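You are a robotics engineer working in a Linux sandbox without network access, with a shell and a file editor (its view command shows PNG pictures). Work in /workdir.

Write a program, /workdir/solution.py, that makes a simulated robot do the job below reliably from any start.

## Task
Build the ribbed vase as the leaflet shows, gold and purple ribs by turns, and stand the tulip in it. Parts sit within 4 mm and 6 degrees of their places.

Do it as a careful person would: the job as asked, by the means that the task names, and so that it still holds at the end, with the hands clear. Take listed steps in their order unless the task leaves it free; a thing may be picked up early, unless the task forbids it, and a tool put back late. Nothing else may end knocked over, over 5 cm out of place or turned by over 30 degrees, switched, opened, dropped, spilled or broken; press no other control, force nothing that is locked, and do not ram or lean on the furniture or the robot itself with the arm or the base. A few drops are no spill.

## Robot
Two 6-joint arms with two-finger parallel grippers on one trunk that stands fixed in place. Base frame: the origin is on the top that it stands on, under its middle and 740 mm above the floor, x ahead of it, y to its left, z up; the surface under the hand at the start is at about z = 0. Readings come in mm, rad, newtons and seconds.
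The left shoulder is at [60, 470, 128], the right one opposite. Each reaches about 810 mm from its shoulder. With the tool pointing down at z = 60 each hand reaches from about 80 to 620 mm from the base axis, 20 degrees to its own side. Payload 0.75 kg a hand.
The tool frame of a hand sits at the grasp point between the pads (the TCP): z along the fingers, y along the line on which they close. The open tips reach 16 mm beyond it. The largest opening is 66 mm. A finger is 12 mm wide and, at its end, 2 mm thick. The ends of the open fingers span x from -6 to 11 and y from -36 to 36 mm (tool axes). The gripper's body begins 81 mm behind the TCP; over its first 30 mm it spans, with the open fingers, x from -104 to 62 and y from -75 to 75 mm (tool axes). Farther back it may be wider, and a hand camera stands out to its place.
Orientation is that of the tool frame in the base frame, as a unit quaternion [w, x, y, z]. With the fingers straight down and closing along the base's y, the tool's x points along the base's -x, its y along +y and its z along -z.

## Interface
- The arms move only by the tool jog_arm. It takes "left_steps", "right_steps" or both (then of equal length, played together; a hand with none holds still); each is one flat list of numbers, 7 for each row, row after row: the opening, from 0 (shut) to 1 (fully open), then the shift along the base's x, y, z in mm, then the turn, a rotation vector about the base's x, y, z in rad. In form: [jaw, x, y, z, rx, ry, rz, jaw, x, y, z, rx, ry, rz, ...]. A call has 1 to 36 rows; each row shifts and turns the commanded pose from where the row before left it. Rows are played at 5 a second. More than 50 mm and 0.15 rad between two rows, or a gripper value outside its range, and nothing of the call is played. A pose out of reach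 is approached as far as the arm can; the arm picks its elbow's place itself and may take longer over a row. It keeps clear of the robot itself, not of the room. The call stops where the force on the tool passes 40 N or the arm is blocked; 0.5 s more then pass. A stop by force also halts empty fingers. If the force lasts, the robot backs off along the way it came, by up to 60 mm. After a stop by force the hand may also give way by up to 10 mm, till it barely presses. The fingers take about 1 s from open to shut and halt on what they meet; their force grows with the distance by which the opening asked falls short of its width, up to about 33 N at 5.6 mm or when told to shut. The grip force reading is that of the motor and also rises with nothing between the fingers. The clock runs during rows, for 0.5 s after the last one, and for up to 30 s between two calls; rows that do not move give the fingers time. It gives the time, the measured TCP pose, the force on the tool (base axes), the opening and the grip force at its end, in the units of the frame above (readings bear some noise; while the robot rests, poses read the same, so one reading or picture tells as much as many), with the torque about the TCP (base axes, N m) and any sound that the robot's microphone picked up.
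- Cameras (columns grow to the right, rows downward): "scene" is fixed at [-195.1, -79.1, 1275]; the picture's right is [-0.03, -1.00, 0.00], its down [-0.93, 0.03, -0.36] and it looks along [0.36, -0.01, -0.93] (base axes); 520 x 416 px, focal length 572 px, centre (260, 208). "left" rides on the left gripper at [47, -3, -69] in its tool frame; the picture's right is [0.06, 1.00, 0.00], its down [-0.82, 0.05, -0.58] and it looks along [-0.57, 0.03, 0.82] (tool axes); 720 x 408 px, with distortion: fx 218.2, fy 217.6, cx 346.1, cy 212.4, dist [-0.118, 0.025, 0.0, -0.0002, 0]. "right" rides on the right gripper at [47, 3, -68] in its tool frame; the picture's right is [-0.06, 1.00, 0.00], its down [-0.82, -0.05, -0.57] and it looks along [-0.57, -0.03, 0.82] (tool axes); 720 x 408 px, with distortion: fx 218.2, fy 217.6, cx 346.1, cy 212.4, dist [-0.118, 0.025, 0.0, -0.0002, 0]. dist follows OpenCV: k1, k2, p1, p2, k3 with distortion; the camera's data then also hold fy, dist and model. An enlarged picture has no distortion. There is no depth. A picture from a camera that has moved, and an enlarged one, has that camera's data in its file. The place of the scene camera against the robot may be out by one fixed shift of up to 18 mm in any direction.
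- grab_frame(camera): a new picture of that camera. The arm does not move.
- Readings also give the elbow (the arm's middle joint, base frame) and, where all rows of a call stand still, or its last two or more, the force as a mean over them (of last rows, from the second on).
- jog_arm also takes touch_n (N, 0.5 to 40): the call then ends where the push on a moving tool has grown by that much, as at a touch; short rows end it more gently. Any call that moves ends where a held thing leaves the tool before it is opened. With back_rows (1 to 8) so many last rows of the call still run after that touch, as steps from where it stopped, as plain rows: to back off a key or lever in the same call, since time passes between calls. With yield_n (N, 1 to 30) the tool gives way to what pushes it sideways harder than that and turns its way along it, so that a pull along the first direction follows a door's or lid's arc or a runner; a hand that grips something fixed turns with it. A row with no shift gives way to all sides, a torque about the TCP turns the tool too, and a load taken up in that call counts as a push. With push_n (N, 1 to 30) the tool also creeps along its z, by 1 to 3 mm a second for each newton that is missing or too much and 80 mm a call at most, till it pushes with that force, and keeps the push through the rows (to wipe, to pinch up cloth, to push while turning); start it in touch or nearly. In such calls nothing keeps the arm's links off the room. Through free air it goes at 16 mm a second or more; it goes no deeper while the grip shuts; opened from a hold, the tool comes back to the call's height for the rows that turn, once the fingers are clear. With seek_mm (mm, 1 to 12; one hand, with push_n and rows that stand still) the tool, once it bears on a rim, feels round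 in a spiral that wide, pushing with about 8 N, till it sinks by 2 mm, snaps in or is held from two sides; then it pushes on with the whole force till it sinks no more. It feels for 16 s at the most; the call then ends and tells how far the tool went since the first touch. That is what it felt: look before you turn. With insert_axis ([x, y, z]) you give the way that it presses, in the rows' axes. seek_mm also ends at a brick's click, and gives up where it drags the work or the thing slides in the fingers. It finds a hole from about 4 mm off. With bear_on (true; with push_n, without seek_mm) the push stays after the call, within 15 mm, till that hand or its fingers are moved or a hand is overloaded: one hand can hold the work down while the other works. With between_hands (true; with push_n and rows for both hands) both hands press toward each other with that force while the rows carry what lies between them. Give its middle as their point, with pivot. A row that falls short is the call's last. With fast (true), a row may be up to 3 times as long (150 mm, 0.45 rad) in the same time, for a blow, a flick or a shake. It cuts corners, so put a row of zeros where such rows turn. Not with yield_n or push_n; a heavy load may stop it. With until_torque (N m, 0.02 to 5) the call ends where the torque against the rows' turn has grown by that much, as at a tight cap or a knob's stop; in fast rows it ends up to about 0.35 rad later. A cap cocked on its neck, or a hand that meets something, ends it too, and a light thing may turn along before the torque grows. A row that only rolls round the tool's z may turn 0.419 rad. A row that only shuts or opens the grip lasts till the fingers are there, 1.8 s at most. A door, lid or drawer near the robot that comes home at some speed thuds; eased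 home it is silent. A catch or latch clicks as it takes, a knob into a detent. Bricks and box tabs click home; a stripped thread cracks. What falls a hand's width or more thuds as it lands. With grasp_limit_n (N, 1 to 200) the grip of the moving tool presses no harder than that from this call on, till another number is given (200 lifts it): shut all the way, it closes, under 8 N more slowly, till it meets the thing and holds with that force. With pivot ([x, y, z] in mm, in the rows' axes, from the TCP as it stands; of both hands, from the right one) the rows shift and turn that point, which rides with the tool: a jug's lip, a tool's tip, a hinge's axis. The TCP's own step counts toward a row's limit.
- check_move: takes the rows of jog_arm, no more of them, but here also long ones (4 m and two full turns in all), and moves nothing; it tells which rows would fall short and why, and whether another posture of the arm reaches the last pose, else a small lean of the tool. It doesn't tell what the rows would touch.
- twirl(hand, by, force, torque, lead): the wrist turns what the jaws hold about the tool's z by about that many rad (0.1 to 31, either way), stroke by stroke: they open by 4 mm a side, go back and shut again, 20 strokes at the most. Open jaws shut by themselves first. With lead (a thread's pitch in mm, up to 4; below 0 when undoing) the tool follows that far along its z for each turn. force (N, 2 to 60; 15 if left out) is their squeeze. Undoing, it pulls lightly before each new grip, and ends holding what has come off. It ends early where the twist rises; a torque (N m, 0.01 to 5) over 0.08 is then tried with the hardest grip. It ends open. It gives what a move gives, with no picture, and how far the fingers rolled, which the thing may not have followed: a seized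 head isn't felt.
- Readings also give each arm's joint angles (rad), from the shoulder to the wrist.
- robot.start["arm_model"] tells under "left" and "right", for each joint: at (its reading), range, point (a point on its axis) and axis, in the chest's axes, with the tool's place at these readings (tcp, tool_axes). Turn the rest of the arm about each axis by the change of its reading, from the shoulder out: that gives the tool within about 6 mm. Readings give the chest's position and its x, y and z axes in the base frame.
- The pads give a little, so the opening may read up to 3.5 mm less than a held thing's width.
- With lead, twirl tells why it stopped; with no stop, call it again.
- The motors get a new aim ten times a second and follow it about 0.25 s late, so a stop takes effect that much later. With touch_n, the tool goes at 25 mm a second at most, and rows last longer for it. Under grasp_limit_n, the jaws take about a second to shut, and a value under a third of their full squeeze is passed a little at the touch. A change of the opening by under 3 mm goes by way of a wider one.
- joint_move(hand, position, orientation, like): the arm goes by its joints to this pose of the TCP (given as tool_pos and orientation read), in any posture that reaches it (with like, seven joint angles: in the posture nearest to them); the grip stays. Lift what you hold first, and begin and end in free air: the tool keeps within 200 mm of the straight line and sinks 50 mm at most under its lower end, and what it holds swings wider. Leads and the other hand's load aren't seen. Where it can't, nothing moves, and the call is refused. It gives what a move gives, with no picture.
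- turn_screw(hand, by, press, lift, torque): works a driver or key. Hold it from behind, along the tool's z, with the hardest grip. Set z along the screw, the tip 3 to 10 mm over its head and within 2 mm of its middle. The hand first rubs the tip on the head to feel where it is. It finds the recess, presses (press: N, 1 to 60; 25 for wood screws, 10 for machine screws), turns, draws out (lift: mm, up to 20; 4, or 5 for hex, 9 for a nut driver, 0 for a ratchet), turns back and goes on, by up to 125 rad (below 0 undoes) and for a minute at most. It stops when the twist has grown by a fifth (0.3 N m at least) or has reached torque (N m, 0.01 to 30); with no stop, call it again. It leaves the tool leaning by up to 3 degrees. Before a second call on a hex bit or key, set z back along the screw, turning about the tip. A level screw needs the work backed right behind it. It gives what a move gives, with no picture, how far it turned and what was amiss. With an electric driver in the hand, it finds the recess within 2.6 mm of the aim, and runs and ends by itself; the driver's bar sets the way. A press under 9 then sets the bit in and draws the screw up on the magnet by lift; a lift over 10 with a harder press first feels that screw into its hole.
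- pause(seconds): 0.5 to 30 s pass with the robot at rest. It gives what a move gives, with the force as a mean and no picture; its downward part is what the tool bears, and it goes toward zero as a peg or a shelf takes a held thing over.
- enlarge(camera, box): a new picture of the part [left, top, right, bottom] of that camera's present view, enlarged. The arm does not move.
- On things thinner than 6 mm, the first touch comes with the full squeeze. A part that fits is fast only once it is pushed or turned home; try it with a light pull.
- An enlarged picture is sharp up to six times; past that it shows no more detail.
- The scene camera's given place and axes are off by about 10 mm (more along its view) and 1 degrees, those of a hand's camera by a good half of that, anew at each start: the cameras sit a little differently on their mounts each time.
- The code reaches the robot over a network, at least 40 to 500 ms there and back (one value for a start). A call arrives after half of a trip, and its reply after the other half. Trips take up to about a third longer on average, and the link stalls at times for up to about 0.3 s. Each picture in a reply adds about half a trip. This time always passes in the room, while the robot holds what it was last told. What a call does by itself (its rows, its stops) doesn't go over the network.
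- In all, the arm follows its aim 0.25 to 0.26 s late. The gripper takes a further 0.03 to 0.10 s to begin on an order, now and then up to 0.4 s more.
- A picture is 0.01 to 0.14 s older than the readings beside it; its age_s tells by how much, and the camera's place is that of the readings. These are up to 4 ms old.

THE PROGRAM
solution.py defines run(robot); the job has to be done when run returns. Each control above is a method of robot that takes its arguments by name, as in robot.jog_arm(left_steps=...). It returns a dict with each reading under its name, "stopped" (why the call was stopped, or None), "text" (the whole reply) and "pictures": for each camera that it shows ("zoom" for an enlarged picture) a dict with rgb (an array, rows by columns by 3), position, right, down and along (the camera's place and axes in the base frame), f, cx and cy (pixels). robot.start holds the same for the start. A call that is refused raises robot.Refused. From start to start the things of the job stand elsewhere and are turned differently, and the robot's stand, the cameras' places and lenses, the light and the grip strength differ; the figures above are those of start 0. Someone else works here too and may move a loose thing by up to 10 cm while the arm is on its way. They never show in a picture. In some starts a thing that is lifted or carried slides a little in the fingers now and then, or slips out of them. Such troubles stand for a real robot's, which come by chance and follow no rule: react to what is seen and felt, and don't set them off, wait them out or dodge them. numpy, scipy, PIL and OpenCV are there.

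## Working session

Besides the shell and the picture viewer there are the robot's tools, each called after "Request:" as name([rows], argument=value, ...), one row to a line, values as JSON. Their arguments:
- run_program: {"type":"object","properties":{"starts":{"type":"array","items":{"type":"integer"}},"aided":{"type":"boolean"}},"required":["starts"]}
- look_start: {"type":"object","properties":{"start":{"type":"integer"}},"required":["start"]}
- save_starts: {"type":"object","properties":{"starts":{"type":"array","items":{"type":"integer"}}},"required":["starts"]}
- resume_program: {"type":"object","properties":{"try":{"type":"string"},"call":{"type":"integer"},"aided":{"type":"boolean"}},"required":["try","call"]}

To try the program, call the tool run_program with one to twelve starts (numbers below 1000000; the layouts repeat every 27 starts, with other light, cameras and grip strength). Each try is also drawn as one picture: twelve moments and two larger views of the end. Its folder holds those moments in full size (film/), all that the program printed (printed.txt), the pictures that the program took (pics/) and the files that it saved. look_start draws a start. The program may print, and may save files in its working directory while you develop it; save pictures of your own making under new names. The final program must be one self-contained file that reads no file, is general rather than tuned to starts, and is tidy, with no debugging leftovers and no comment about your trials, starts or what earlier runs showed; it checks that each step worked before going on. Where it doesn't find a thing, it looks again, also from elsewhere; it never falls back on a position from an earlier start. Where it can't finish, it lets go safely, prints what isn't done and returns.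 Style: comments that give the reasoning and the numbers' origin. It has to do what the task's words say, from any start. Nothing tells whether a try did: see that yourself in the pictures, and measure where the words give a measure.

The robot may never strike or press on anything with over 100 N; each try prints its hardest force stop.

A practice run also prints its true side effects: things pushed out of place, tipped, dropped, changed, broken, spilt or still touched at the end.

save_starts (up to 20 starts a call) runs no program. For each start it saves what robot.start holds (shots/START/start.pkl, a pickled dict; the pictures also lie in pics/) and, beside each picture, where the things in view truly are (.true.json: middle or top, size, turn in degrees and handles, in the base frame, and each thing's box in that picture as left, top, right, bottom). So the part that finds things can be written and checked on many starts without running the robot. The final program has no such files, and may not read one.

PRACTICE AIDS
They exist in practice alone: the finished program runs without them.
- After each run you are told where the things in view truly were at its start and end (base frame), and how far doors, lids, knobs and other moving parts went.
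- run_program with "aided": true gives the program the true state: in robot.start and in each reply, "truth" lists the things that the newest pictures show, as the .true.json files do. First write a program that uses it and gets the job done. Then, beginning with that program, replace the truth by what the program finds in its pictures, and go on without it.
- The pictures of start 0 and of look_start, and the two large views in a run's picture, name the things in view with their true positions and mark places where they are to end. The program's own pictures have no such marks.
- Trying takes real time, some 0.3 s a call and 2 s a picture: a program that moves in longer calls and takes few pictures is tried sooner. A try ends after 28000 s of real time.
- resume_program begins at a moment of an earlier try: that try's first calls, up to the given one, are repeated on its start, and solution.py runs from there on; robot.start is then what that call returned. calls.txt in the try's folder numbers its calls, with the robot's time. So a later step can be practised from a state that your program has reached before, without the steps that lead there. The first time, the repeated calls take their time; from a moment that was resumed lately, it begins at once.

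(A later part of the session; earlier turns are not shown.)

```bash
cd /workdir; sed -n 1,380p src/e_job.py
```

```text
# ----------------------------------------------------------------- the job

def hand_pose(p, yaw=0.0, tilt=0.0, roll=0.0):
    """Fingers down, the camera looking toward `yaw`; tilt swings the tips that way too."""
    return Pose(p, about(EZ, yaw) @ about(EY, -tilt) @ about(EX, roll) @ DOWN)


def best_of(candidates, penalty):
    """The (score, item) that is best after its penalty, which is only worked out where it can matter."""
    best = (-math.inf, None)
    for score, item in sorted(candidates, key=lambda c: -c[0]):
        if score <= best[0]:
            break
        best = max(best, (score - penalty(item), item), key=lambda c: c[0])
    return best


def resting(shape, pose):
    """A fitted pose, raised by as much as it sinks into the mat or the table."""
    return pose.shifted(0, 0, max(0, -Thing(shape, pose).gap_to(FLOOR)))


def squared(grip, tool):
    """A part's pose in the tool's frame, keeping only what the pads allow: a shift along them and a turn between them."""
    return Pose().nudged(Pose().to(grip @ tool) * vec(1, 0, 1, 0, 1, 0)) @ tool.inv()


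@functools.cache
def clear_of(shape, grasp):
    """How far back from a grasp the fingers are clear of the part; None if the part does not fit the hand there."""
    part = [Thing(shape)]
    if Thing(hand_shape(round(grasp.width) + 4), grasp.tool).gap_to(part) < 1:
        return None
    return next((by for by in range(45, 200, 10) if Thing(hand_shape(0), backed(grasp.tool, by)).gap_to(part) > 8), None)


def room_between(giver, taker):
    """The clearance between two holds on one part, as the taker comes, as both hold and as the giver opens."""
    old, new = giver.grasp, taker.grasp
    return min(Thing(hand_shape(round(a)), taker.tool).gap_to([Thing(hand_shape(round(b)), giver.tool)])
               for a, b in ((new.opening, old.width), (new.width, old.width), (new.width, old.release)))


def grips(hold):
    return hold.arm.gap() > 0.3 * hold.grasp.width


# A way to hold a part: the hand, its grasp, the tool's pose in the part's frame (the grasp's, spun
# round the part or as measured), and how far back from there the fingers are clear of it.
Hold = namedtuple("Hold", "score arm grasp tool clear")

# Where a hold brings a part: a seat, with the part's spin there and the height from which it is
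# let go. For a handover the seat is in the air and `taker` is the other hand's hold.
Plan = namedtuple("Plan", "score hold seat spin drop taker", defaults=[None])

# A plan that scores under this is tight or awkward enough to look for a detour.
POOR = -12


class Job:
    def __init__(self, robot):
        self.link = Link(robot)
        self.arms = [Arm(self.link, "left"), Arm(self.link, "right")]
        self.foot = Thing(FOOT, Pose((0, 0, FOOT_TOP)))
        self.furniture = FIXTURES + [self.foot]
        # The part in hand, the hold on it, and its pose in the tool's frame.
        self.held = self.hold = self.grip = None
        # How often each (hand, grasp, seat's name) has failed.
        self.failures = Counter()
        ribs = [Part(f"{kind.colour} rib {n % 3 + 1}", kind, rack_seat(y, 0 if abs(y) == 190 else 180))
                for n, (kind, y) in enumerate(zip([GOLD] * 3 + [PURPLE] * 3, RACK_PLACES))]
        self.parts = ribs + [Part("tube", TUBE, HOLDER), Part("collar", COLLAR), Part("tulip", TULIP)]

    # ---- where things are

    @property
    def holder(self):
        return self.hold and self.hold.arm

    def other(self, arm):
        return self.arms[arm is self.arms[0]]

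    def limbs(self, arm, q=None, gap=None):
        """An arm's hand, forearm and load."""
        things = limb(arm, arm.joints() if q is None else q, arm.gap() if gap is None else gap)
        return things + ([Thing(self.held.shape, things[0].pose @ self.grip)] if arm is self.holder else [])

    def scenery(self, but=None):
        return [t for t in self.furniture + self.parts if t.pose is not None and t is not but and t is not self.held]

    def clearance(self, arm):
        """How near the arm and its load come to anything, as a function of its joint angles."""
        neighbour = self.limbs(self.other(arm))
        things, gap = self.scenery() + FLOOR + neighbour[2:], max(arm.gap(), arm.jaw * MAX_GAP)
        # The other arm is given 20 mm more, as only part of it is modelled; so is a spot where this one was stopped.
        return lambda q: min([min(t.gap_to(things), t.gap_to(neighbour[:2]) - 20) for t in self.limbs(arm, q, gap)]
                             + [arm.travel(q, snag) - 20 for snag in arm.snags])

    def slot(self, angle):
        # From the gate, 18 mm farther out, a rib comes in without passing over its neighbours.
        return Seat(angle, self.foot.pose @ Pose(SLOT_RADIUS * heading(angle), about(EZ, angle)), [15], 18 * heading(angle) + 34 * EZ)

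    def middle_seat(self, part):
        """Heights of the tube, collar and tulip over the foot's top, from the parts' own sizes."""
        z, entries, drops = {"tube": (-16, [147, 16], (0, 4, 8)), "collar": (112, [19], (0,)),
                             "tulip": (-12, [154], range(8, 50, 7))}[part.name]
        return Seat(part.name, self.foot.pose.shifted(0, 0, z), entries, (max(entries[0], 142 - z) + 16) * EZ, drops)

    def clearings(self, part, posture):
        """Seats on the mat for a part in this posture, those with most room round them first."""
        things, seats = self.scenery(part), []
        for x, y, yaw in itertools.product(range(-80, 140, 30), range(-270, 271, 45), range(0, 360, 30)):
            pose = Pose(R=about(EZ, yaw)) @ posture
            pose = pose.shifted(vec(x, y, BOARD_Z - pose(part.shape.corners)[:, 2].min()) - pose(part.shape.centre) * [1, 1, 0])
            corners = pose(part.shape.corners)[:, :2]
            if np.all((corners > BOARD_BOX[::2]) & (corners < BOARD_BOX[1::2])) and (yaw == 0 or part.kind is not COLLAR):
                seats.append((Thing(part.shape, pose).gap_to(things) - norm((pose.p - part.middle())[:2]) / 100, pose))
        return [Seat("mat", pose, [], 50 * EZ, (2,)) for room, pose in sorted(seats, key=lambda s: -s[0])[:12] if room > 8]

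    def rests(self, part):
        """Free places where a part can be put down and taken anew; if it can stand, then where it stands."""
        stands = [rack_seat(y, yaw) for y in RACK_PLACES for yaw in (0, 180) if part.shape is GOLD.shape]
        stands += [HOLDER] * (part.kind is TUBE)
        taken = [other.seat.name for other in self.parts if other.seat]
        return [seat for seat in stands if seat.name not in taken] or self.clearings(part, part.kind.lying[0])

    # ---- moving

    def check(self, stopped):
        """Turn a lost load or a cut-short move into a Trouble."""
        if stopped and self.held:
            self.link.call("pause", seconds=1.5)
        if self.held and not grips(self.hold):
            part, seat = self.held, self.held.last_seat
            part.doubt, part.last_seen = True, self.holder.pose()(self.grip.p)
            # Lost over a seat, it may have dropped straight into it.
            part.seat = seat if seat and norm((seat.pose.p - part.last_seen)[:2]) < 60 else None
            self.hold, self.held, part.pose = None, None, part.seat and seat.pose
            raise Trouble(f"the {part.name} slipped out of the fingers")
        if stopped:
            raise Trouble(f"a move was cut short: {stopped}")

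    def withdraw(self, arm):
        """After a mishap the hand may be in among things: a load comes out upward, bare fingers backward."""
        clearance = self.clearance(arm)
        for _ in range(14):
            out = arm.pose().shifted(15 * EZ) if arm is self.holder else backed(arm.pose(), 15)
            if clearance(arm.joints()) > 2.5 or arm.solve(out, 0.03) is None:
                break
            self.glide(arm, out, 5, False)

    def go(self, arm, goal):
        """Take a clear way to a pose or to joint angles."""
        self.withdraw(arm)
        q = arm.solve(goal, 0.03) if isinstance(goal, Pose) else goal
        corners = None if q is None else route(arm, q, self.clearance(arm))
        if corners is None:
            raise Trouble(f"the {arm.side} arm has no clear way")
        self.traverse(arm, corners)

    def traverse(self, arm, corners):
        """Follow a route. Where it is cut short the arm backs off by 50 mm, and shuns that spot from then on."""
        start, path = arm.joints(), arm.sweep(corners)
        stopped = arm.follow(path)
        if stopped:
            here = arm.joints()
            arm.snags.append(here)
            done = path[:np.argmin(arm.travel(here, np.array(path)))]
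            arm.follow(arm.sweep([next((q for q in reversed(done) if arm.travel(here, q) > 50), start)], 12), False)
        self.check(stopped)

    def glide(self, arm, goal, speed, free=True):
        self.check(arm.glide(goal, speed, free))

    def park(self, arm):
        """High beside its own stand, the hand is out of the other's way."""
        arm.jaw = float(arm is not self.holder)
        q = arm.inverse(hand_pose((230, -arm.sign * 420, 290), arm.sign * 30))
        if arm.travel(arm.joints(), q) > 40:
            self.go(arm, q)

    # ---- looking

    def look(self, arm, thing):
        """An enlarged picture of a thing; the full one before it fixes the camera's place."""
        view = arm.look()
        uv = view.pixels(thing.pose(thing.shape.corners))
        rim = 22 * view.f[0] / norm(thing.middle() - view.pose.p)
        low = np.clip(uv.min(0) - rim, 0, view.size - 40)
        high = np.clip(uv.max(0) + rim, low + 40, view.size)
        close = arm.look(vec(low, high).astype(int).tolist())
        close.blockers, close.whole = self.blockers(thing, self.arms), view
        close.joints = {each: each.joints() for each in self.arms}
        return close

    def blockers(self, thing, arms):
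        return self.scenery(thing) + [t for arm in arms for t in self.limbs(arm)[:2 if thing is self.held else 3]]

    def viewpoints(self, arm, thing, heights, dips, taken=()):
        """The best (score, joint angles) from which the arm's camera sees a thing, well apart from those taken.

        `heights` are in degrees over the thing, `dips` how far it lies toward the fingers in the picture."""
        centre, here, eye = thing.middle(), arm.joints(), arm.mount().p
        flat = thing.shape is GOLD.shape
        candidates = []
        for yaw, height, dip, far in itertools.product(range(0, 360, 15), heights, dips, (200, 250, 320, 400)):
            sight = heading(yaw) * math.cos(math.radians(height)) - EZ * math.sin(math.radians(height))
            apart = min((math.degrees(math.acos(min(sight @ unit(centre - place), 1))) for place in taken), default=90)
            if apart < 20:
                continue
            tool = hand_pose(centre - far * sight, yaw, 55 - height - dip) @ Pose(-eye)
            q = arm.solve(tool, 0.15)
            if q is not None:
                side_on = flat * 5 * (1 - min(abs(sight @ thing.pose.R[:, 1]), 0.9))
                candidates.append((-far / 100 - arm.travel(here, q) / 400 - side_on - arm.awkwardness(q)
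                                   - abs(height - heights[0]) / 20 - max(0, 35 - apart) / 2, q))
        clearance = self.clearance(arm)
        things = self.blockers(thing, [self.other(arm)])

        def penalty(q):
            if clearance(q) < 18:
                return math.inf
            hand = limb(arm, q, MAX_GAP)[0]
            camera = hand.pose(eye)
            points = thing.pose(outline(thing.shape, thing.pose.inv()(camera), 6.0)[0])
            return 8 * hidden(camera, points, things + [hand]).mean()

        return best_of(candidates, penalty)

    def views_of(self, thing, arms, heights, dips, count=2):
        """Enlarged pictures of a thing from different sides, by the arm that is best placed."""
        arm, (_, q) = max(((arm, self.viewpoints(arm, thing, heights, dips)) for arm in arms), key=lambda c: c[1][0])
        views, arm.jaw = [], 1.0
        if len(arms) > 1:
            self.park(self.other(arm))
        self.withdraw(arm)
        tried = []
        while q is not None and len(tried) < count + 2:
            tried.append((arm.true_pose(q) @ arm.mount()).p)
            corners = route(arm, q, self.clearance(arm))
            if corners:
                self.traverse(arm, corners)
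                views.append(self.look(arm, thing))
            q = self.viewpoints(arm, thing, heights, dips, tried)[1] if len(views) < count else None
        if not views:
            raise Trouble("no camera can be brought into view")
        return views

    def survey(self):
        """Calibrate both arms on the mat's grid, in postures that turn every joint, high over all parts."""
        views = {}
        for arm in self.arms:
            # The foot stands about this far ahead and to the right; the grid search allows for 160 mm either way.
            arm.errors[:2] = -250, 60
            views[arm] = [arm.place_view(View(self.link.state["pictures"][arm.side]), 8)]
        for arm in self.arms:
            if not arm.fixes:
                arm.errors[:2] = self.other(arm).errors[:2]
        for x, y, z, yaw, tilt, roll in ((20, 140, 230, 0, 0, 0), (30, 200, 240, 60, -10, 0), (60, 140, 230, -40, 15, 0),
                                         (40, 150, 215, 95, 0, 0), (20, 200, 215, 10, -20, 15), (40, 180, 215, 30, 20, -15)):
            goals = {arm: arm.solve(hand_pose((x, -arm.sign * y, z), arm.sign * yaw, tilt, arm.sign * roll)) for arm in self.arms}
            self.check(self.link.follow({arm: arm.sweep([q]) for arm, q in goals.items() if q is not None}))
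            for arm in self.arms:
                # Three fixes make the model good to 5 mm, a quarter of a square.
                views[arm].append(arm.look(cells=8 if not arm.fixes else 1 if len(arm.fixes) < 3 else 0))
        for arm in self.arms:
            if len(arm.fixes) < 3:
                raise Trouble(f"the {arm.side} camera does not find the mat")
            arm.teal = np.median(np.vstack([v.log_colours(1.0)[mat_mask(v)] for v in views[arm]]), 0)
            for view in views[arm]:
                view.teal = arm.teal
        views = [view for arm in self.arms for view in views[arm] if view.fixed]
        self.furniture += [Thing(STANDS, self.arms[1].base()), Thing(LEAFLET, leaflet_pose(views))]
        for part in self.parts[-2:]:
            self.spot(part, views)

    def take_stock(self):
        """After a mishap: has the part in hand slid, and has the mat, perhaps by whole squares?"""
        if self.held:
            self.measure_grip(False, (40, 40, 40))
        arm = self.other(self.holder or self.arms[1])
        self.park(self.other(arm))
        before, arm.jaw = arm.base(), 1.0
        for y, yaw in ((140, 0), (200, 50), (220, 0)):
            self.go(arm, hand_pose((20, -arm.sign * y, 240), arm.sign * yaw))
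            if arm.look(cells=4).fixed:
                break
        if norm((move := arm.base() @ before.inv()).p[:2]) > 4:
            self.other(arm).slide(move)
            for thing in self.furniture[-2:]:
                thing.pose = move @ thing.pose

    def spot(self, part, views):
        """Look for a part that lies loose; it gets the pose that the pictures agree with best, if any.

        Two views are taken to be aimed at it, so both have to agree; of more, any one will do."""
        best, guesses = 0.45, []
        for view in views:
            view.blockers = self.scenery(part)
            guesses += [(score, guess, views if len(views) == 2 else [view]) for score, guess in lying_guesses(view, part.kind)]
        for _, guess, witnesses in sorted(guesses, key=lambda g: -g[0])[:20]:
            pose, share = fit(witnesses, part.kind.colour, part.kind.face, guess, (5, 5, 2, 4, 4, 4))
            if share > best:
                best, part.pose = share, pose
        return best > 0.45

    def find(self, part):
        """Measure a part from two sides; if it is not where it was, search the table, nearest first."""
        if part.pose is not None:
            if self.measure(part):
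                return True
            part.last_seen, part.pose, part.seat = part.middle(), None, None
        spots = [vec(x, y, 0) for x in (-130, 0, 130) for y in (-400, -250, -90, 90, 250)]
        spots = [part.last_seen * [1, 1, 0]] + sorted(spots, key=lambda s: norm((s - part.last_seen)[:2]))
        for heights, spot in itertools.product(((70, 55), (45, 35)), spots):
            try:
                views = self.views_of(Thing(Shape(box((-60, 60), (-60, 60), (9, 10))), Pose(spot)), self.arms, heights, (-20,), 1)
                if self.spot(part, [views[0].whole]) and self.measure(part):
                    return True
            except Trouble as trouble:
                print(trouble)
            part.pose = None
        return False

    def measure(self, part):
        """Refit a part's pose from two sides; True if it is there."""
        kind = part.kind
        views = self.views_of(part, self.arms, (35, 50, 20) if part.seat else (60, 70, 45), (0, -20))
        pose, share = fit(views, kind.colour, kind.face, part.pose, (4, 4, 4, 4, 4, 4))
        if share < 0.6 and not part.seat and self.spot(part, [view.whole for view in views]):
            pose, share = fit(views, kind.colour, kind.face, part.pose, (5, 5, 5, 8, 8, 5))
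        if share > 0.45:
            part.pose, part.doubt = resting(part.shape, pose), False
            if part.seat and part.offset(part.seat)[0] > 4:
                part.seat = None
        return share > 0.45

    def measure_foot(self):
        """The foot has a millimetre and two degrees of play between its stops, and each rib stirs it."""
        views = [self.look(arm, self.foot) for arm in self.arms]
        # Its rim always shows; its slots, which alone tell its turn, are hidden once most ribs are in.
        for colour, shape, turning in (("marble", FOOT, 0.1), ("holes", FOOT_HOLES, 1)):
            pose, share = fit(views, colour, shape, self.foot.pose, (0.7, 0.7, 0.1, 0.1, 0.1, turning))
            if share > 0.5:
                self.foot.pose = pose

    def measure_grip(self, with_foot, rises=(0, 40, 40)):
        """The other hand looks how the part sits in the fingers; it is raised while the view is poor."""
        arm, viewer, part = self.holder, self.other(self.holder), self.held
        best = (None, 0.0)
        for count, rise in enumerate(rises, 1):
            if rise and arm.solve(higher := arm.pose().shifted(rise * EZ), 0.03) is not None:
                self.go(arm, higher)
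            part.pose = arm.look().tool @ self.grip
            # A rib held across its width faces the hand's own camera.
            views = [self.look(arm, part)] if part.shape is GOLD.shape and self.hold.grasp.width > 40 else []
            score = self.viewpoints(viewer, part, (30, 45, 15), (0, 15))[0]
            if score > POOR or (count == len(rises) and not views):
                views += self.views_of(part, [viewer], (30, 45, 15), (0, 15))
            if views:
                if with_foot:
                    self.measure_foot()
                best = max(best, self.fit_grip(views), key=lambda f: f[1])
                if best[1] > 0.7:
                    break
        if best[1] < 0.35:
            raise Trouble(f"the {part.name} cannot be made out in the fingers")
        part.pose, self.grip = arm.pose() @ best[0], best[0]

    def fit_grip(self, views):
        """The held part's pose in the tool's frame, and the share of its outline that bears this out."""
        arm, kind, tool = self.holder, self.held.kind, self.holder.pose()
        # The holding arm creeps by a millimetre or two meanwhile, so each view is moved along with it.
        for view in views:
            view.pose = tool @ arm.pose(view.joints[arm]).inv() @ view.pose
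        # It can only have slid along the pads and turned between them; a flat one cannot even rock.
        best, rock = (None, 0.0), 0.5 if self.hold.grasp.width < 6 else 1.5
        for angle in (0, 12, -12, 25, -25, 40, -40):
```

```bash
cd /workdir; sed -n 380,739p src/e_job.py
```

```text
        for angle in (0, 12, -12, 25, -25, 40, -40):
            guess = tool @ Pose(R=about(EY, angle)) @ self.grip
            pose, share = fit(views, kind.colour, kind.face, guess, (4, 0.7, 4, rock, 5, rock), tool)
            best = max(best, (tool.inv() @ pose, share), key=lambda f: f[1])
            if share > 0.7:
                break
        return best

    # ---- planning

    def rate(self, arm, ways, things):
        """The best (score, choice) of some ways, each a choice, its cost and the tool's poses with the fingers' gaps."""
        candidates = []
        for choice, cost, stops in ways:
            qs = list(itertools.takewhile(lambda q: q is not None, (arm.solve(tool, 0.04) for tool, _ in stops)))
            if len(qs) == len(stops) and abs(np.diff(qs, axis=0)).max() < 1.0:
                candidates.append((-cost - max(map(arm.awkwardness, qs)), (choice, qs, [gap for _, gap in stops])))

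        def penalty(way):
            _, qs, gaps = way
            room = 7.0
            for q, gap in zip(qs + [(a + b) / 2 for a, b in zip(qs, qs[1:])], gaps + gaps[1:]):
                hand, fore = limb(arm, q, gap)
                # Fingertips may brush the table, which they cannot push away.
                room = min(room, hand.gap_to(things), 2 * hand.gap_to(FLOOR) + 4, fore.gap_to(things + FLOOR) - 8)
                if room < 0:
                    return math.inf
            return 1.5 * (7 - room) + 5 * max(0, 2 - room)

        score, way = best_of(candidates, penalty)
        return score, way and way[0]

    def holds(self, part, pose, source):
        """The ways to get hold of a part that has this pose, in the source seat if any; the surest grasps first."""
        if part is self.held and pose is part.pose:
            yield self.hold._replace(score=0, tool=self.grip.inv())
            return
        lift, things = (source.gate[2] if source else 40) * EZ, self.scenery(part)
        for grasp, arm in itertools.product(sorted(part.kind.grasps, key=lambda g: g.cost), self.arms):
            if clear := clear_of(part.shape, grasp):
                tools = [(spin @ grasp.tool, pose @ spin @ grasp.tool) for spin in part.kind.spins]
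                # What lies loose is best taken from straight above.
                ways = [(spun, (not source) * 5 * (1 + tool.R[2, 2]),
                         [(backed(tool, clear), grasp.opening), (tool, grasp.opening), (tool.shifted(lift), grasp.width)])
                        for spun, tool in tools if tool.R[2, 2] < -0.2]
                score, spun = self.rate(arm, ways, things)
                if spun:
                    yield Hold(score, arm, grasp, spun, clear)

    def plan(self, part, holds, seat):
        """The best way to bring a part straight to a seat with one of these holds; or None."""
        best, things = None, self.scenery(part)
        for hold in holds:
            arm, grasp, ways = hold.arm, hold.grasp, []
            bound = hold.score - grasp.cost - 6 * self.failures[arm, grasp, seat.name]
            if best and -grasp.cost <= best.score:
                break
            if best and bound <= best.score:
                continue
            for spin in part.kind.spins:
                home = seat.pose @ spin @ hold.tool
                gate = home.shifted(seat.gate)
                # A hand that is there already should not swing round for a small gain.
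                cost = min(4 * norm(arm.pose().to(home)[3:]), 2) if arm is self.holder else 0
                # A purple rib gets between the gold ones only over their tops or from farther out.
                if part.kind is PURPLE and seat.name in SLOT_ANGLES:
                    cost += 12 * all(arm.solve(gate.shifted(d)) is None for d in (100 * EZ, 60 * heading(seat.name)))
                for drop in seat.drops:
                    end = home.shifted(drop * EZ)
                    ways.append(((spin, drop), cost + drop / 8, [(gate, grasp.width), (home.shifted(0, 0, seat.gate[2] - 6), grasp.width),
                                                                 (end, grasp.release), (backed(end, hold.clear), grasp.release)]))
            score, way = self.rate(arm, ways, things)
            if way and (not best or bound + score > best.score):
                best = Plan(bound + score, hold, seat, *way)
        return best

    def meeting(self, part, *holds):
        """The best (score, pose) for a part in the air at which both hands can hold it, pointing at each other."""
        tools = {hold.arm: hold.tool for hold in holds}
        left, right = (tools[arm] for arm in self.arms)
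        across = unit(right.R[:, 2] - left.R[:, 2])
        side = unit(np.cross(across, max(left.R.T, key=lambda axis: -abs(axis @ across))))
        frame = Pose((left.p + right.p) / 2, np.column_stack([side, across, np.cross(side, across)]))
        candidates = []
        for x, z, yaw, roll in itertools.product((220, 290, 360), (210, 280), (-25, 0, 25), range(0, 360, 30)):
            pose = self.arms[0].base() @ Pose((x, 0, z), about(EZ, yaw) @ about(EY, roll)) @ frame.inv()
            stops = [(hold.arm, hold.arm.solve(backed(pose @ hold.tool, by), 0.2)) for hold in holds for by in (0, hold.clear)]
            if all(q is not None for _, q in stops):
                candidates.append((-max(arm.awkwardness(q) for arm, q in stops) - abs(yaw) / 50, (pose, stops)))
        things = self.scenery(part) + FLOOR

        def penalty(candidate):
            pose, stops = candidate
            limbs = [limb(arm, q, MAX_GAP) for arm, q in stops]
            room = min(t.gap_to(things) for t in [Thing(part.shape, pose)] + sum(limbs, []))
            return 0 if min(room, limbs[0][1].gap_to(limbs[2]), limbs[2][1].gap_to(limbs[0])) > 25 else math.inf

        score, candidate = best_of(candidates, penalty)
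        return score, candidate and candidate[0]

    def plan_handover(self, part, holds, seat):
        """The best way to pass a part to the other hand, so that this can bring it to a seat; or None."""
        holds, pairs = list(holds), []
        for grasp, arm in itertools.product(part.kind.grasps, self.arms):
            givers, clear = [hold for hold in holds if hold.arm is not arm], clear_of(part.shape, grasp)
            put = givers and clear and self.plan(part, [Hold(0, arm, grasp, grasp.tool, clear)], seat)
            for giver, spin in itertools.product(givers if put else [], part.kind.spins[::3]):
                if giver.tool.R[:, 2] @ spin.R @ grasp.tool.R[:, 2] < 0.3:
                    failed = self.failures[giver.arm, giver.grasp, "air"] + self.failures[arm, grasp, "air"]
                    pairs.append((giver.score - giver.grasp.cost / 8 + put.score - 3 * failed,
                                  (giver, put.hold._replace(tool=spin @ grasp.tool))))
        poses = {}

        def penalty(pair):
            room = room_between(*pair)
            if room < 8 or len(poses) > 25:
                return math.inf
            score, poses[pair] = self.meeting(part, *pair)
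            return 0.4 * max(0, 16 - room) - score

        score, pair = best_of(pairs, penalty)
        return pair and Plan(score, pair[0], Seat("air", poses[pair], [], 0 * EZ), Pose(), 0, pair[1])

    def reach(self, part, holds, seat):
        """The best way to a seat, straight or by way of the other hand; or None."""
        best = self.plan(part, copy.copy(holds), seat)
        if not best or best.score < POOR:
            other = self.plan_handover(part, copy.copy(holds), seat)
            best = other if other and (not best or other.score - 3 > best.score) else best
        return best

    def choose(self, part, seat):
        """The way to the seat; failing that, to a place from which there is one."""
        def holds(pose, source):
            return itertools.tee(self.holds(part, pose, source), 1)[0]

        now = holds(part.pose, part.seat)
        best = self.reach(part, now, seat)
        if not best and not part.seat:
            detours = [(plan, rest) for rest in self.rests(part) if (plan := self.reach(part, now, rest))]
            best = next((plan for plan, rest in sorted(detours, key=lambda d: -d[0].score)
                         if self.reach(part, holds(rest.pose, rest if rest.entries else None), seat)), None)
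        if not best:
            part.doubt = True
            raise Trouble(f"no grasp brings the {part.name} to its place")
        return best

    # ---- handling

    def take(self, part, hold):
        """Shut the fingers on a part, which the other hand may be holding."""
        arm, grasp, kind, giver = hold.arm, hold.grasp, part.kind, self.holder
        if not giver:
            self.park(self.other(arm))
        arm.jaw = grasp.opening / MAX_GAP
        self.go(arm, backed(part.pose @ hold.tool, hold.clear))
        if giver:
            part.pose = giver.pose() @ self.grip
        spread, pivot = ((0.4, 0.4, 0.4, 2, 1, 1), Pose(part.pose.p)) if part.seat else ((2, 2, 0.7, 1, 1, 1.5), None)
        view = self.look(arm, part)
        pose, share = fit([view], kind.colour, kind.face, part.pose, spread, pivot)
        if share < 0.35:
            part.doubt = True
            raise Trouble(f"the {part.name} is not where it was")
        if kind is TUBE and not (part.seat or giver) and mouth_is_at_bottom(view, pose):
            part.pose = pose @ Pose(158 * EZ, about(EX, 180))
            raise Trouble("the tube lies the other way round")
        part.pose = resting(part.shape, pose)
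        tool = part.pose @ hold.tool
        self.glide(arm, backed(tool, hold.clear - 8), 5)
        self.glide(arm, backed(tool, 14), 8)
        self.glide(arm, backed(tool, 5), 4)
        self.glide(arm, tool, 3, bool(part.seat or giver))
        if part.seat or giver:
            arm.settle(tool, within=0.8, tries=2)
        there = norm(arm.pose().p - tool.p) < 5
        if there:
            arm.set_jaw(0)
        # The pads give by up to 4 mm.
        if not (there and grips(hold) and -4.8 < arm.gap() - grasp.width < 2.5):
            self.release(hold, grasp.opening)
            part.doubt = True
            raise Trouble(f"the fingers missed the {part.name}")
        given, self.hold, self.held = self.hold, hold, part
        # Shutting, the fingers square the part to themselves.
        self.grip = squared(arm.pose().inv() @ part.pose, hold.tool)
        if given:
            self.release(given, given.grasp.release)
            self.park(giver)

    def lift(self):
        arm, part = self.holder, self.held
        tool, rise = arm.pose(), (part.seat.gate[2] if part.seat else 40) * EZ
        part.seat, part.last_seat = None, part.seat
        self.glide(arm, tool.shifted(rise / 2), 3, False)
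        self.glide(arm, tool.shifted(rise), 6, False)

    def release(self, hold, gap):
        hold.arm.set_jaw(gap)
        tool = hold.arm.pose()
        self.glide(hold.arm, backed(tool, 20), 4)
        self.glide(hold.arm, backed(tool, hold.clear), 8)

    def let_go(self, seat):
        hold, part = self.hold, self.held
        # With the push taken off first, the hand does not jump as the fingers open.
        self.glide(hold.arm, hold.arm.pose(), 4, False)
        self.hold = self.held = None
        part.pose, part.seat, part.doubt = seat.pose, seat if seat.entries else None, True
        self.release(hold, hold.grasp.release)

    def miss(self, home):
        """Where the held part's tip is against its place at this pose of the tool."""
        tip = self.grip(self.held.kind.tip)
        return self.holder.pose()(tip) - home(tip)

    def sink(self, home, level, aside=np.zeros(2)):
        """Down to a level over home or to a stop. The command leads by 6 mm at most, which makes about 10 N."""
        stalls = 0
        while stalls < 2 and (now := self.miss(home))[2] > level + 1:
            # The seat guides the part, and the hand goes with it.
            across = aside + np.clip(now[:2] - aside, -1, 1)
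            self.glide(self.holder, home.shifted(across, max(now[2] - 6, level - 1)), 2, False)
            stalls = stalls + 1 if now[2] - self.miss(home)[2] < 0.8 else 0
        return self.miss(home)[2]

    def lower(self, plan, offsets):
        """Lower the held part into its seat; True once it is in. After a miss it is back at the gate."""
        arm, seat = self.holder, plan.seat
        home, tip, aside = seat.pose @ plan.spin @ self.grip.inv(), self.grip(self.held.kind.tip), np.zeros(2)
        self.go(arm, home.shifted(seat.gate))
        self.held.last_seat = seat
        self.glide(arm, home.shifted(0, 0, seat.gate[2] - 6), 6)
        for entry, level in zip(seat.entries, seat.entries[1:] + [plan.drop or -3]):
            for aside in [aside + seat.pose.R[:2, :2] @ o for o in offsets]:
                if self.miss(home)[2] > entry + 10:
                    self.glide(arm, home.shifted(aside, entry + 7), 4)
                arm.settle(home.shifted(aside, entry + 3.5), tip, 0.6)
                self.glide(arm, home.shifted(aside, entry - 3), 2, False)
                # Heights are good to 2 mm, so only a part that sinks by over twice that has gone in.
                if self.sink(home, max(level, entry - 18), aside) < entry - 4.5:
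                    break
                self.glide(arm, home.shifted(aside, entry + 6), 3, False)
            else:
                self.glide(arm, home.shifted(aside, seat.gate[2] - 6), 5, False)
                self.glide(arm, home.shifted(seat.gate), 6)
                return False
            while (height := self.miss(home)[2]) > level + 32:
                self.glide(arm, home.shifted(aside, max(height - 25, level + 14)), 5)
        self.sink(home, level, aside)
        return True

    def insert(self, plan, seat_for):
        """Bring the held part into the plan's seat and let it go there."""
        part, to_vase = self.held, plan.seat.name == seat_for().name
        for spread in (1.2, 1.8, 2.5):
            self.go(self.holder, plan.seat.pose.shifted(plan.seat.gate) @ plan.spin @ self.grip.inv())
            self.measure_grip(to_vase and part.name not in ("collar", "tulip"))
            self.park(self.other(self.holder))
            plan = self.plan(part, self.holds(part, part.pose, None), seat_for() if to_vase else plan.seat)
            if plan is None:
                raise Trouble(f"the {part.name} has slid too far in the fingers")
            if self.lower(plan, [vec(0, 0)] + [spread * heading(a)[:2] for a in (0, 180, 90, 270)]):
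                return self.let_go(plan.seat)
            self.take_stock()
        raise Trouble(f"the {part.name} does not go in")

    def hand_over(self, plan):
        part, taker = self.held, plan.taker
        self.park(taker.arm)
        self.go(self.holder, plan.seat.pose @ self.grip.inv())
        self.measure_grip(False)
        if room_between(self.hold._replace(tool=self.grip.inv()), taker) < 5:
            raise Trouble(f"the {part.name} has slid too far in the fingers")
        self.take(part, taker)

    def lay(self, plan):
        """Lay the held part on the mat."""
        arm, home = self.holder, plan.seat.pose @ plan.spin @ self.grip.inv()
        self.go(arm, home.shifted(plan.seat.gate))
        self.glide(arm, home.shifted(0, 0, 12), 6)
        self.glide(arm, home.shifted(0, 0, plan.drop), 3, False)
        self.let_go(plan.seat)

    def set_down(self):
        """Lay the held part on a clear stretch of the mat, flat if the hand allows, else turned as it is."""
        part = self.held
        for posture in part.kind.lying + [Pose(R=self.holder.pose().R @ self.grip.R)]:
            for seat in self.clearings(part, posture):
                if plan := self.plan(part, self.holds(part, part.pose, None), seat):
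                    return self.lay(plan)

    def put(self, part, seat_for):
        """Bring a part to its place in the vase; `seat_for` tells where that is by now."""
        play, shaken = 1, False
        self.failures.clear()
        for arm in self.arms:
            arm.snags.clear()
        for _ in range(16):
            plan = None
            # What stops the arms again and again is not to be pushed aside.
            if sum(len(arm.snags) for arm in self.arms) > 4:
                break
            try:
                if shaken:
                    shaken = False
                    self.take_stock()
                if not self.held and part.doubt and not self.find(part):
                    print(f"the {part.name} is nowhere to be seen")
                    break
                seat, pressing = seat_for(), False
                if part.seat and part.seat.name == seat.name:
                    beside, above, lean = part.offset(seat)
                    if beside < play and abs(above) < 3.5 and lean < 6:
                        return
                    # Pulled out of the foot, a rib jams and lifts it; so it is only ever pressed farther in.
                    pressing, play = part.shape is GOLD.shape and above < 12, 1.5
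                plan = self.choose(part, seat)
                if not self.held:
                    self.take(part, plan.hold)
                    if pressing:
                        self.sink(seat.pose @ self.grip.inv(), -3)
                        self.let_go(seat)
                        continue
                    self.lift()
                if plan.taker:
                    self.hand_over(plan)
                elif plan.seat.entries:
                    self.insert(plan, seat_for)
                else:
                    self.lay(plan)
            except Trouble as trouble:
                print(trouble)
                shaken = plan is not None
                for hold in filter(None, (plan.hold, plan.taker) if plan else ()):
                    self.failures[hold.arm, hold.grasp, plan.seat.name] += 1
        raise Trouble(f"the {part.name} is not in its place")

    def build(self):
        self.survey()
        # The leaflet: gold ribs, then purple ones between them, the tube, the collar, the tulip.
        for part, angle in zip(self.parts, (270, 30, 150, 90, 330, 210)):
            self.put(part, functools.partial(self.slot, angle))
        for part in self.parts[6:]:
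            self.put(part, functools.partial(self.middle_seat, part))

    def leave(self):
        if self.held:
            self.set_down()
        for arm in self.arms:
            self.park(arm)


def run(robot):
    job = Job(robot)
    for step in (job.build, job.leave):
        try:
            step()
        except Trouble as trouble:
            print("not done:", trouble)
```

```bash
cd /workdir; cat dev/build.sh dev/spy.py dev/tail.py dev/jobs.py dev/calls.py dev/env.py
```

```text
#!/bin/bash
# usage: dev/build.sh [extra files...]   (always appends the logging tail)
cd /workdir; cat src/[a-e]_*.py "$@" dev/tail.py > solution.py; python3 -m py_compile solution.py && wc -l solution.py


# ======================= development only: truth against estimate
_log = open('spy.txt', 'w')
_print = print
def print(*a, **k):
    _print(*a, **k)
    if 'file' not in k: _print(*a, file=_log, flush=True)
def _truth(job, name):
    ts = [t for t in job._seen.values()] if False else job.link.state.get("truth") or []
    if isinstance(ts, dict): ts = ts.get("things", [])
    return [t for t in ts if name in t["name"]]
def _cmp(job, part, pose):
    base = job.arms[1].base()
    F = np.round(-base.p / 5) * 5 * [1, 1, 0]; F[0] = round((F[0] - 15) / 50) * 50 + 15; F[1] = round(F[1] / 50) * 50
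    c = pose(part.shape.centre)
    for t in _truth(job, "board"):
        if abs(t["centre"][0] - 25 - F[0]) < 6: F = vec(t["centre"][0] - 25, t["centre"][1], 0)
    key = {"gold": "gold vase rib", "purple": "purple vase rib", "teal": "tube", "yellow": "collar", "tulip": "tulip"}[part.kind.colour]
    ts = _truth(job, key)
    if not ts: return f"est {c} (no truth)"
    t = min(ts, key=lambda t: norm(vec(t["centre"]) - F - c))
    tilt = math.degrees(math.acos(min(1, pose.R[2, 2]))); yaw = math.degrees(math.atan2(pose.R[1, 0], pose.R[0, 0]))
    return f"est {c} err {c - vec(t['centre']) + F} tilt {tilt:.0f}/{t['tilt']} yaw {yaw:.0f}/{t['yaw']:.0f}"
def _wrap(name, after):
    f = getattr(Job, name)
    def g(job, *a, **k):
        before = (job.held, job.grip)
        if name == 'lower': job._mark = len(job.link.robot.log)
        r = f(job, *a, **k)
        text = after(job, r, before, *a)
        if text: print(f"[{job.link.state['time_s']:.0f} #{len(job.link.robot.log) - 1}] {name} {text}", file=_log, flush=True)
        return r
    setattr(Job, name, g)
_shares = []
_fit = fit
def fit(*a, **k):
    r = _fit(*a, **k); _shares.append(round(float(r[1]), 2)); return r
def _sh():
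    s = _shares[-4:]; _shares.clear(); return s
_wrap("survey", lambda j, r, b: f"fixes {[len(a.fixes) for a in j.arms]} leaflet {j.furniture[-1].pose.p} " + " | ".join(_cmp(j, p, p.pose) if p.pose else "none" for p in j.parts[-2:]) + str(_sh()))
_wrap("measure_foot", lambda j, r, b: f"{j.foot.pose.p[:2]} {np.degrees(rotvec(j.foot.pose.R))[2]:.1f} {_sh()} true {[(t['centre'][:2], t['yaw']) for t in _truth(j, 'foot') + _truth(j, 'board')]}")
_wrap("measure", lambda j, r, b, p: f"{p.name} {r} {_cmp(j, p, p.pose)} {_sh()}" + (f" off {vec(p.offset(p.seat))}" if p.seat else ""))
_wrap("choose", lambda j, r, b, p, s: f"{p.name} {r.hold.arm.side}>{r.seat.name} score {r.score:.0f} at {r.hold.grasp.tool.p} z {r.hold.grasp.tool.R[:, 2]} drop {r.drop}")
_wrap("take", lambda j, r, b, p, h: f"gap {h.arm.gap()} {_sh()} slip {h.tool.to(j.grip.inv()) * vec(1, 1, 1, 57, 57, 57)}")
_wrap("measure_grip", lambda j, r, b, *s: f"{_cmp(j, j.held, j.held.pose)} tip moved {j.grip(j.held.kind.tip) - b[1](j.held.kind.tip)} turned {np.degrees(b[1].to(j.grip)[3:])} {_sh()}")
_wrap("take_stock", lambda j, r, b: f"base {[a.base().p for a in j.arms]}")
_wrap("lower", lambda j, r, b, plan, o: f"{r} {_cmp(j, j.held, j.holder.pose() @ j.grip)} calls {len(j.link.robot.log) - j._mark}")

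# checkpoints, so that resume_program can go on from the start of any part
import pickle as _pk, sys as _sys, types as _types, os as _os
_mod = _types.ModuleType("sol"); _sys.modules["sol"] = _mod
for _c in (Pose, View, Arm, Link, Shape, Thing, Part, Seat, Job, Hold, Grasp):
    _c.__module__ = "sol"; setattr(_mod, _c.__name__, _c)
_named = {k: v for k, v in globals().items() if isinstance(v, (Shape, Kind))}
_named.update({k + ".shape": v.shape for k, v in list(_named.items()) if isinstance(v, Kind)})
class _P(_pk.Pickler):
    def persistent_id(s, o):
        if isinstance(o, Link): return "link"
        return next((k for k, v in _named.items() if v is o), None) if isinstance(o, (Shape, Kind)) else None
_put = Job.put
def _saving_put(job, part, *a):
    n = len(job.link.robot.log) - 1; job.failures.clear()
    _P(open(f"job{n}.pkl", "wb")).dump((job.__dict__, {k: v for k, v in job.link.state.items() if k != "pictures"}))
    print(f"== {part.name} from call {n}", file=_log, flush=True)
    return _put(job, part, *a)
Job.put = _saving_put
if _os.path.exists("/workdir/dev/resume.txt"):
    _init, _survey = Job.__init__, Job.survey
    def _resumed(job, robot):
        link = Link(robot)
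        class U(_pk.Unpickler):
            def persistent_load(s, k): return link if k == "link" else _named[k]
        d, state = U(open(open("/workdir/dev/resume.txt").read().strip(), "rb")).load()
        link.state = {**state, **link.state}; job.__dict__.update(d)
    Job.__init__, Job.survey = _resumed, lambda job: None


# ======================= development only
import pickle as _pickle
np.set_printoptions(precision=1, suppress=True, linewidth=200)
class _Rec:
    def __init__(s, robot):
        s._r = robot; s.start = robot.start; s.Refused = robot.Refused; s.log = []; s.add('start', {}, robot.start)
    def add(s, n, k, r):
        s.log.append((n, k, {**r, 'pictures': {c: {a: b for a, b in p.items() if a != 'rgb'} for c, p in r['pictures'].items()}}))
    def __getattr__(s, name):
        def f(**k):
            r = getattr(s._r, name)(**k); s.add(name, k, r); return r
        return f
_run = run
def run(robot):
    if type(robot).__name__ == 'Replay': return _run(robot)
    rec = _Rec(robot)
    try: _run(rec)
    finally: _pickle.dump(rec.log, open('log.pkl', 'wb'))
exec(open('/workdir/dev/env.py').read())
import types
_mod=types.ModuleType('sol'); sys.modules['sol']=_mod
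for _c in (Pose,View,Arm,Link,Shape,Thing,Part,Seat,Job,Hold,Grasp): setattr(_mod,_c.__name__,_c)
_named={k:v for k,v in list(globals().items()) if isinstance(v,(Shape,Kind))}
_named.update({k+'.shape':v.shape for k,v in list(_named.items()) if isinstance(v,Kind)})
def job_at(path):
    link=Link.__new__(Link)
    class U(pickle.Unpickler):
        def persistent_load(s,k): return link if k=='link' else _named[k]
    d,state=U(open(path,'rb')).load(); link.state=state
    j=Job.__new__(Job); j.__dict__.update(d); return j
class Rp:
    class Refused(Exception): pass
    def __init__(s,L,i,stop): s.L,s.i,s.stop=L,i,stop
    def __getattr__(s,name):
        def f(**k):
            if s.i>=s.stop or s.L[s.i+1][0]!=name: raise End(f'{s.i} wants {name}')
            s.i+=1; return s.L[s.i][2]
        return f
_LOGS={}
def upto(run,call,first=None):
    """the job as it was after this call, replayed with the present sources from the part's start"""
    L=_LOGS.setdefault(run,None) or load(run); _LOGS[run]=L
    ns=sorted(int(f.split('job')[-1][:-4]) for f in glob.glob(f'/workdir/runs/{run}/job*.pkl'))
    k=max(i for i,n in enumerate(ns) if n<=(call if first is None else first)); j=job_at(f'/workdir/runs/{run}/job{ns[k]}.pkl')
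    j.link.robot=Rp(L,ns[k],call); part=j.parts[k]
    j.seat_for=functools.partial(j.slot,(270,30,150,90,330,210)[k]) if k<6 else functools.partial(j.middle_seat,part)
    j.part=part
    try: j.put(part,j.seat_for)
    except (End,Trouble) as e: print('replay ended:',e)
    return j
FITS=[]; _fit0=fit
def fit(views,colour,shape,guess,spread,pivot=None):
    r=_fit0(views,colour,shape,guess,spread,pivot)
    FITS.append(dict(by=sys._getframe(1).f_code.co_name,views=[(v,[Thing(b.shape,b.pose) for b in v.blockers]) for v in views],colour=colour,shape=shape,guess=guess,spread=spread,pivot=pivot,result=r)); return r
def show(f,pose=None,path='/tmp/a.png'):
    ims=[draw(v,f['colour'],f['shape'],pose or f['result'][0],like) for v in views_in(f) for like in (False,True)]
    h=400; ims=[cv2.resize(i,(i.shape[1]*h//i.shape[0],h),interpolation=cv2.INTER_AREA if i.shape[0]>h else cv2.INTER_LINEAR) for i in ims]
    cv2.imwrite(path,np.hstack(ims))
Arm.anchors=math.inf
# usage: calls.py run side from to [thing]
import sys,pickle,glob,numpy as np
np.set_printoptions(precision=1,suppress=True,linewidth=220)
L=pickle.load(open(sorted(glob.glob(f'/workdir/runs/{sys.argv[1]}*/log.pkl'))[-1],'rb')); h=sys.argv[2]
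for i in range(int(sys.argv[3]),min(int(sys.argv[4])+1,len(L))):
    n,k,r=L[i]; st=k.get(h+'_steps')
    s=f"{i} {r.get('time_s',0):.0f} {n[:4]}"
    if st: a=np.array(st).reshape(-1,7); s+=f" n{len(a)} d{a[:,1:4].sum(0)}"
    if h+'_tool_pos' in r and n=='jog_arm': s+=f" p{np.array(r[h+'_tool_pos'])} F{np.array(r[h+'_wrist_force'])} g{r[h+'_finger_gap']}"
    if r.get('stopped'): s+=' STOP '+r['stopped']
    for key in r:
        if 'sound' in key or 'heard' in key: s+=f' {key}={r[key]}'
    for t in r.get('truth') or []:
        if any(w in t['name'] for w in sys.argv[5:]) and (t['centre'][2]>86 or 'rib' not in t['name'] or t['tilt']>2): s+=f" | {t['name'][:6]} {np.array(t['centre'],int)} {t['yaw']:.0f} {t['tilt']}"
    print(s)
import sys,glob; sys.path.insert(0,'/workdir/dev')
exec(''.join(open(f).read() for f in sorted(glob.glob('/workdir/src/[a-e]_*.py'))))
from replay import *; from mont import mont
import time,pickle
np.set_printoptions(precision=1,suppress=True,linewidth=220)
class Rb: pass
def calib(run, upto=None):
    """replays the looks of a log through the calibration; gives arms and {call index: view}"""
    L=load(run); rb=Rb(); rb.start=L[0][2]; link=Link(rb)
    A={h:Arm(link,h) for h in ('left','right')}; V={}; O={h:[] for h in A}
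    for h,a in A.items(): a.errors[:2]=[-250,60]; O[h].append(a.place_view(View(rb.start['pictures'][h]),8))
    for i,(n,k,r) in enumerate(L):
        if i==0: continue
        if upto and i>upto: break
        link.state.update(r)
        if n in('grab_frame','enlarge') and k['camera']!='scene':
            h=k['camera']; a=A[h]; v=a.place_view(View(r['pictures'][h if n=='grab_frame' else 'zoom']),8 if not a.fixes else 1 if len(a.fixes)<3 else 0)
            v.side=h; v.q={s:b.joints() for s,b in A.items()}; v.gap={s:b.gap() for s,b in A.items()}; v.zoom=n=='enlarge'; v.truth=r.get('truth'); V[i]=v
            if len(O[h])<7:
                O[h].append(v)
    return L,A,V
def plane(v,frame,x0,x1,y0,y1,s):
    X,Y=np.meshgrid(np.arange(x0,x1,1/s),np.arange(y0,y1,1/s))
    uv=v.pixels(frame(np.stack([X,Y,0*X],-1))).astype(np.float32)
    return cv2.remap(np.ascontiguousarray(v.rgb[...,::-1]),uv[...,0],uv[...,1],cv2.INTER_CUBIC)
def fits(run):
    F=pickle.load(open(sorted(glob.glob(f'/workdir/runs/{run}*/fits.pkl'))[-1],'rb'))
    return F
def kind_of(colour): return {k.colour:k for k in (GOLD,PURPLE,TUBE,COLLAR,TULIP)}.get(colour)
def views_in(f):
    for v,b in f['views']: v.blockers=b
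    return [v for v,b in f['views']]
def draw(v,colour,shape,pose,like=False):
    L=likeness(v,colour)
    im=np.ascontiguousarray(v.rgb[...,::-1]) if not like else np.dstack([(L*255).astype(np.uint8)]*3)
    im=im.copy(); pts,out,miss,clear,px=edges_near(v,L,pose,shape,3.0)
    for p,m,c in zip(v.pixels(pts),miss,clear):
        cv2.circle(im,(int(round(p[0])),int(round(p[1]))),1,(0,255,0) if c>.5 and abs(m)<.8+px else (0,0,255) if c>.5 else (255,128,0),-1)
    return im
```

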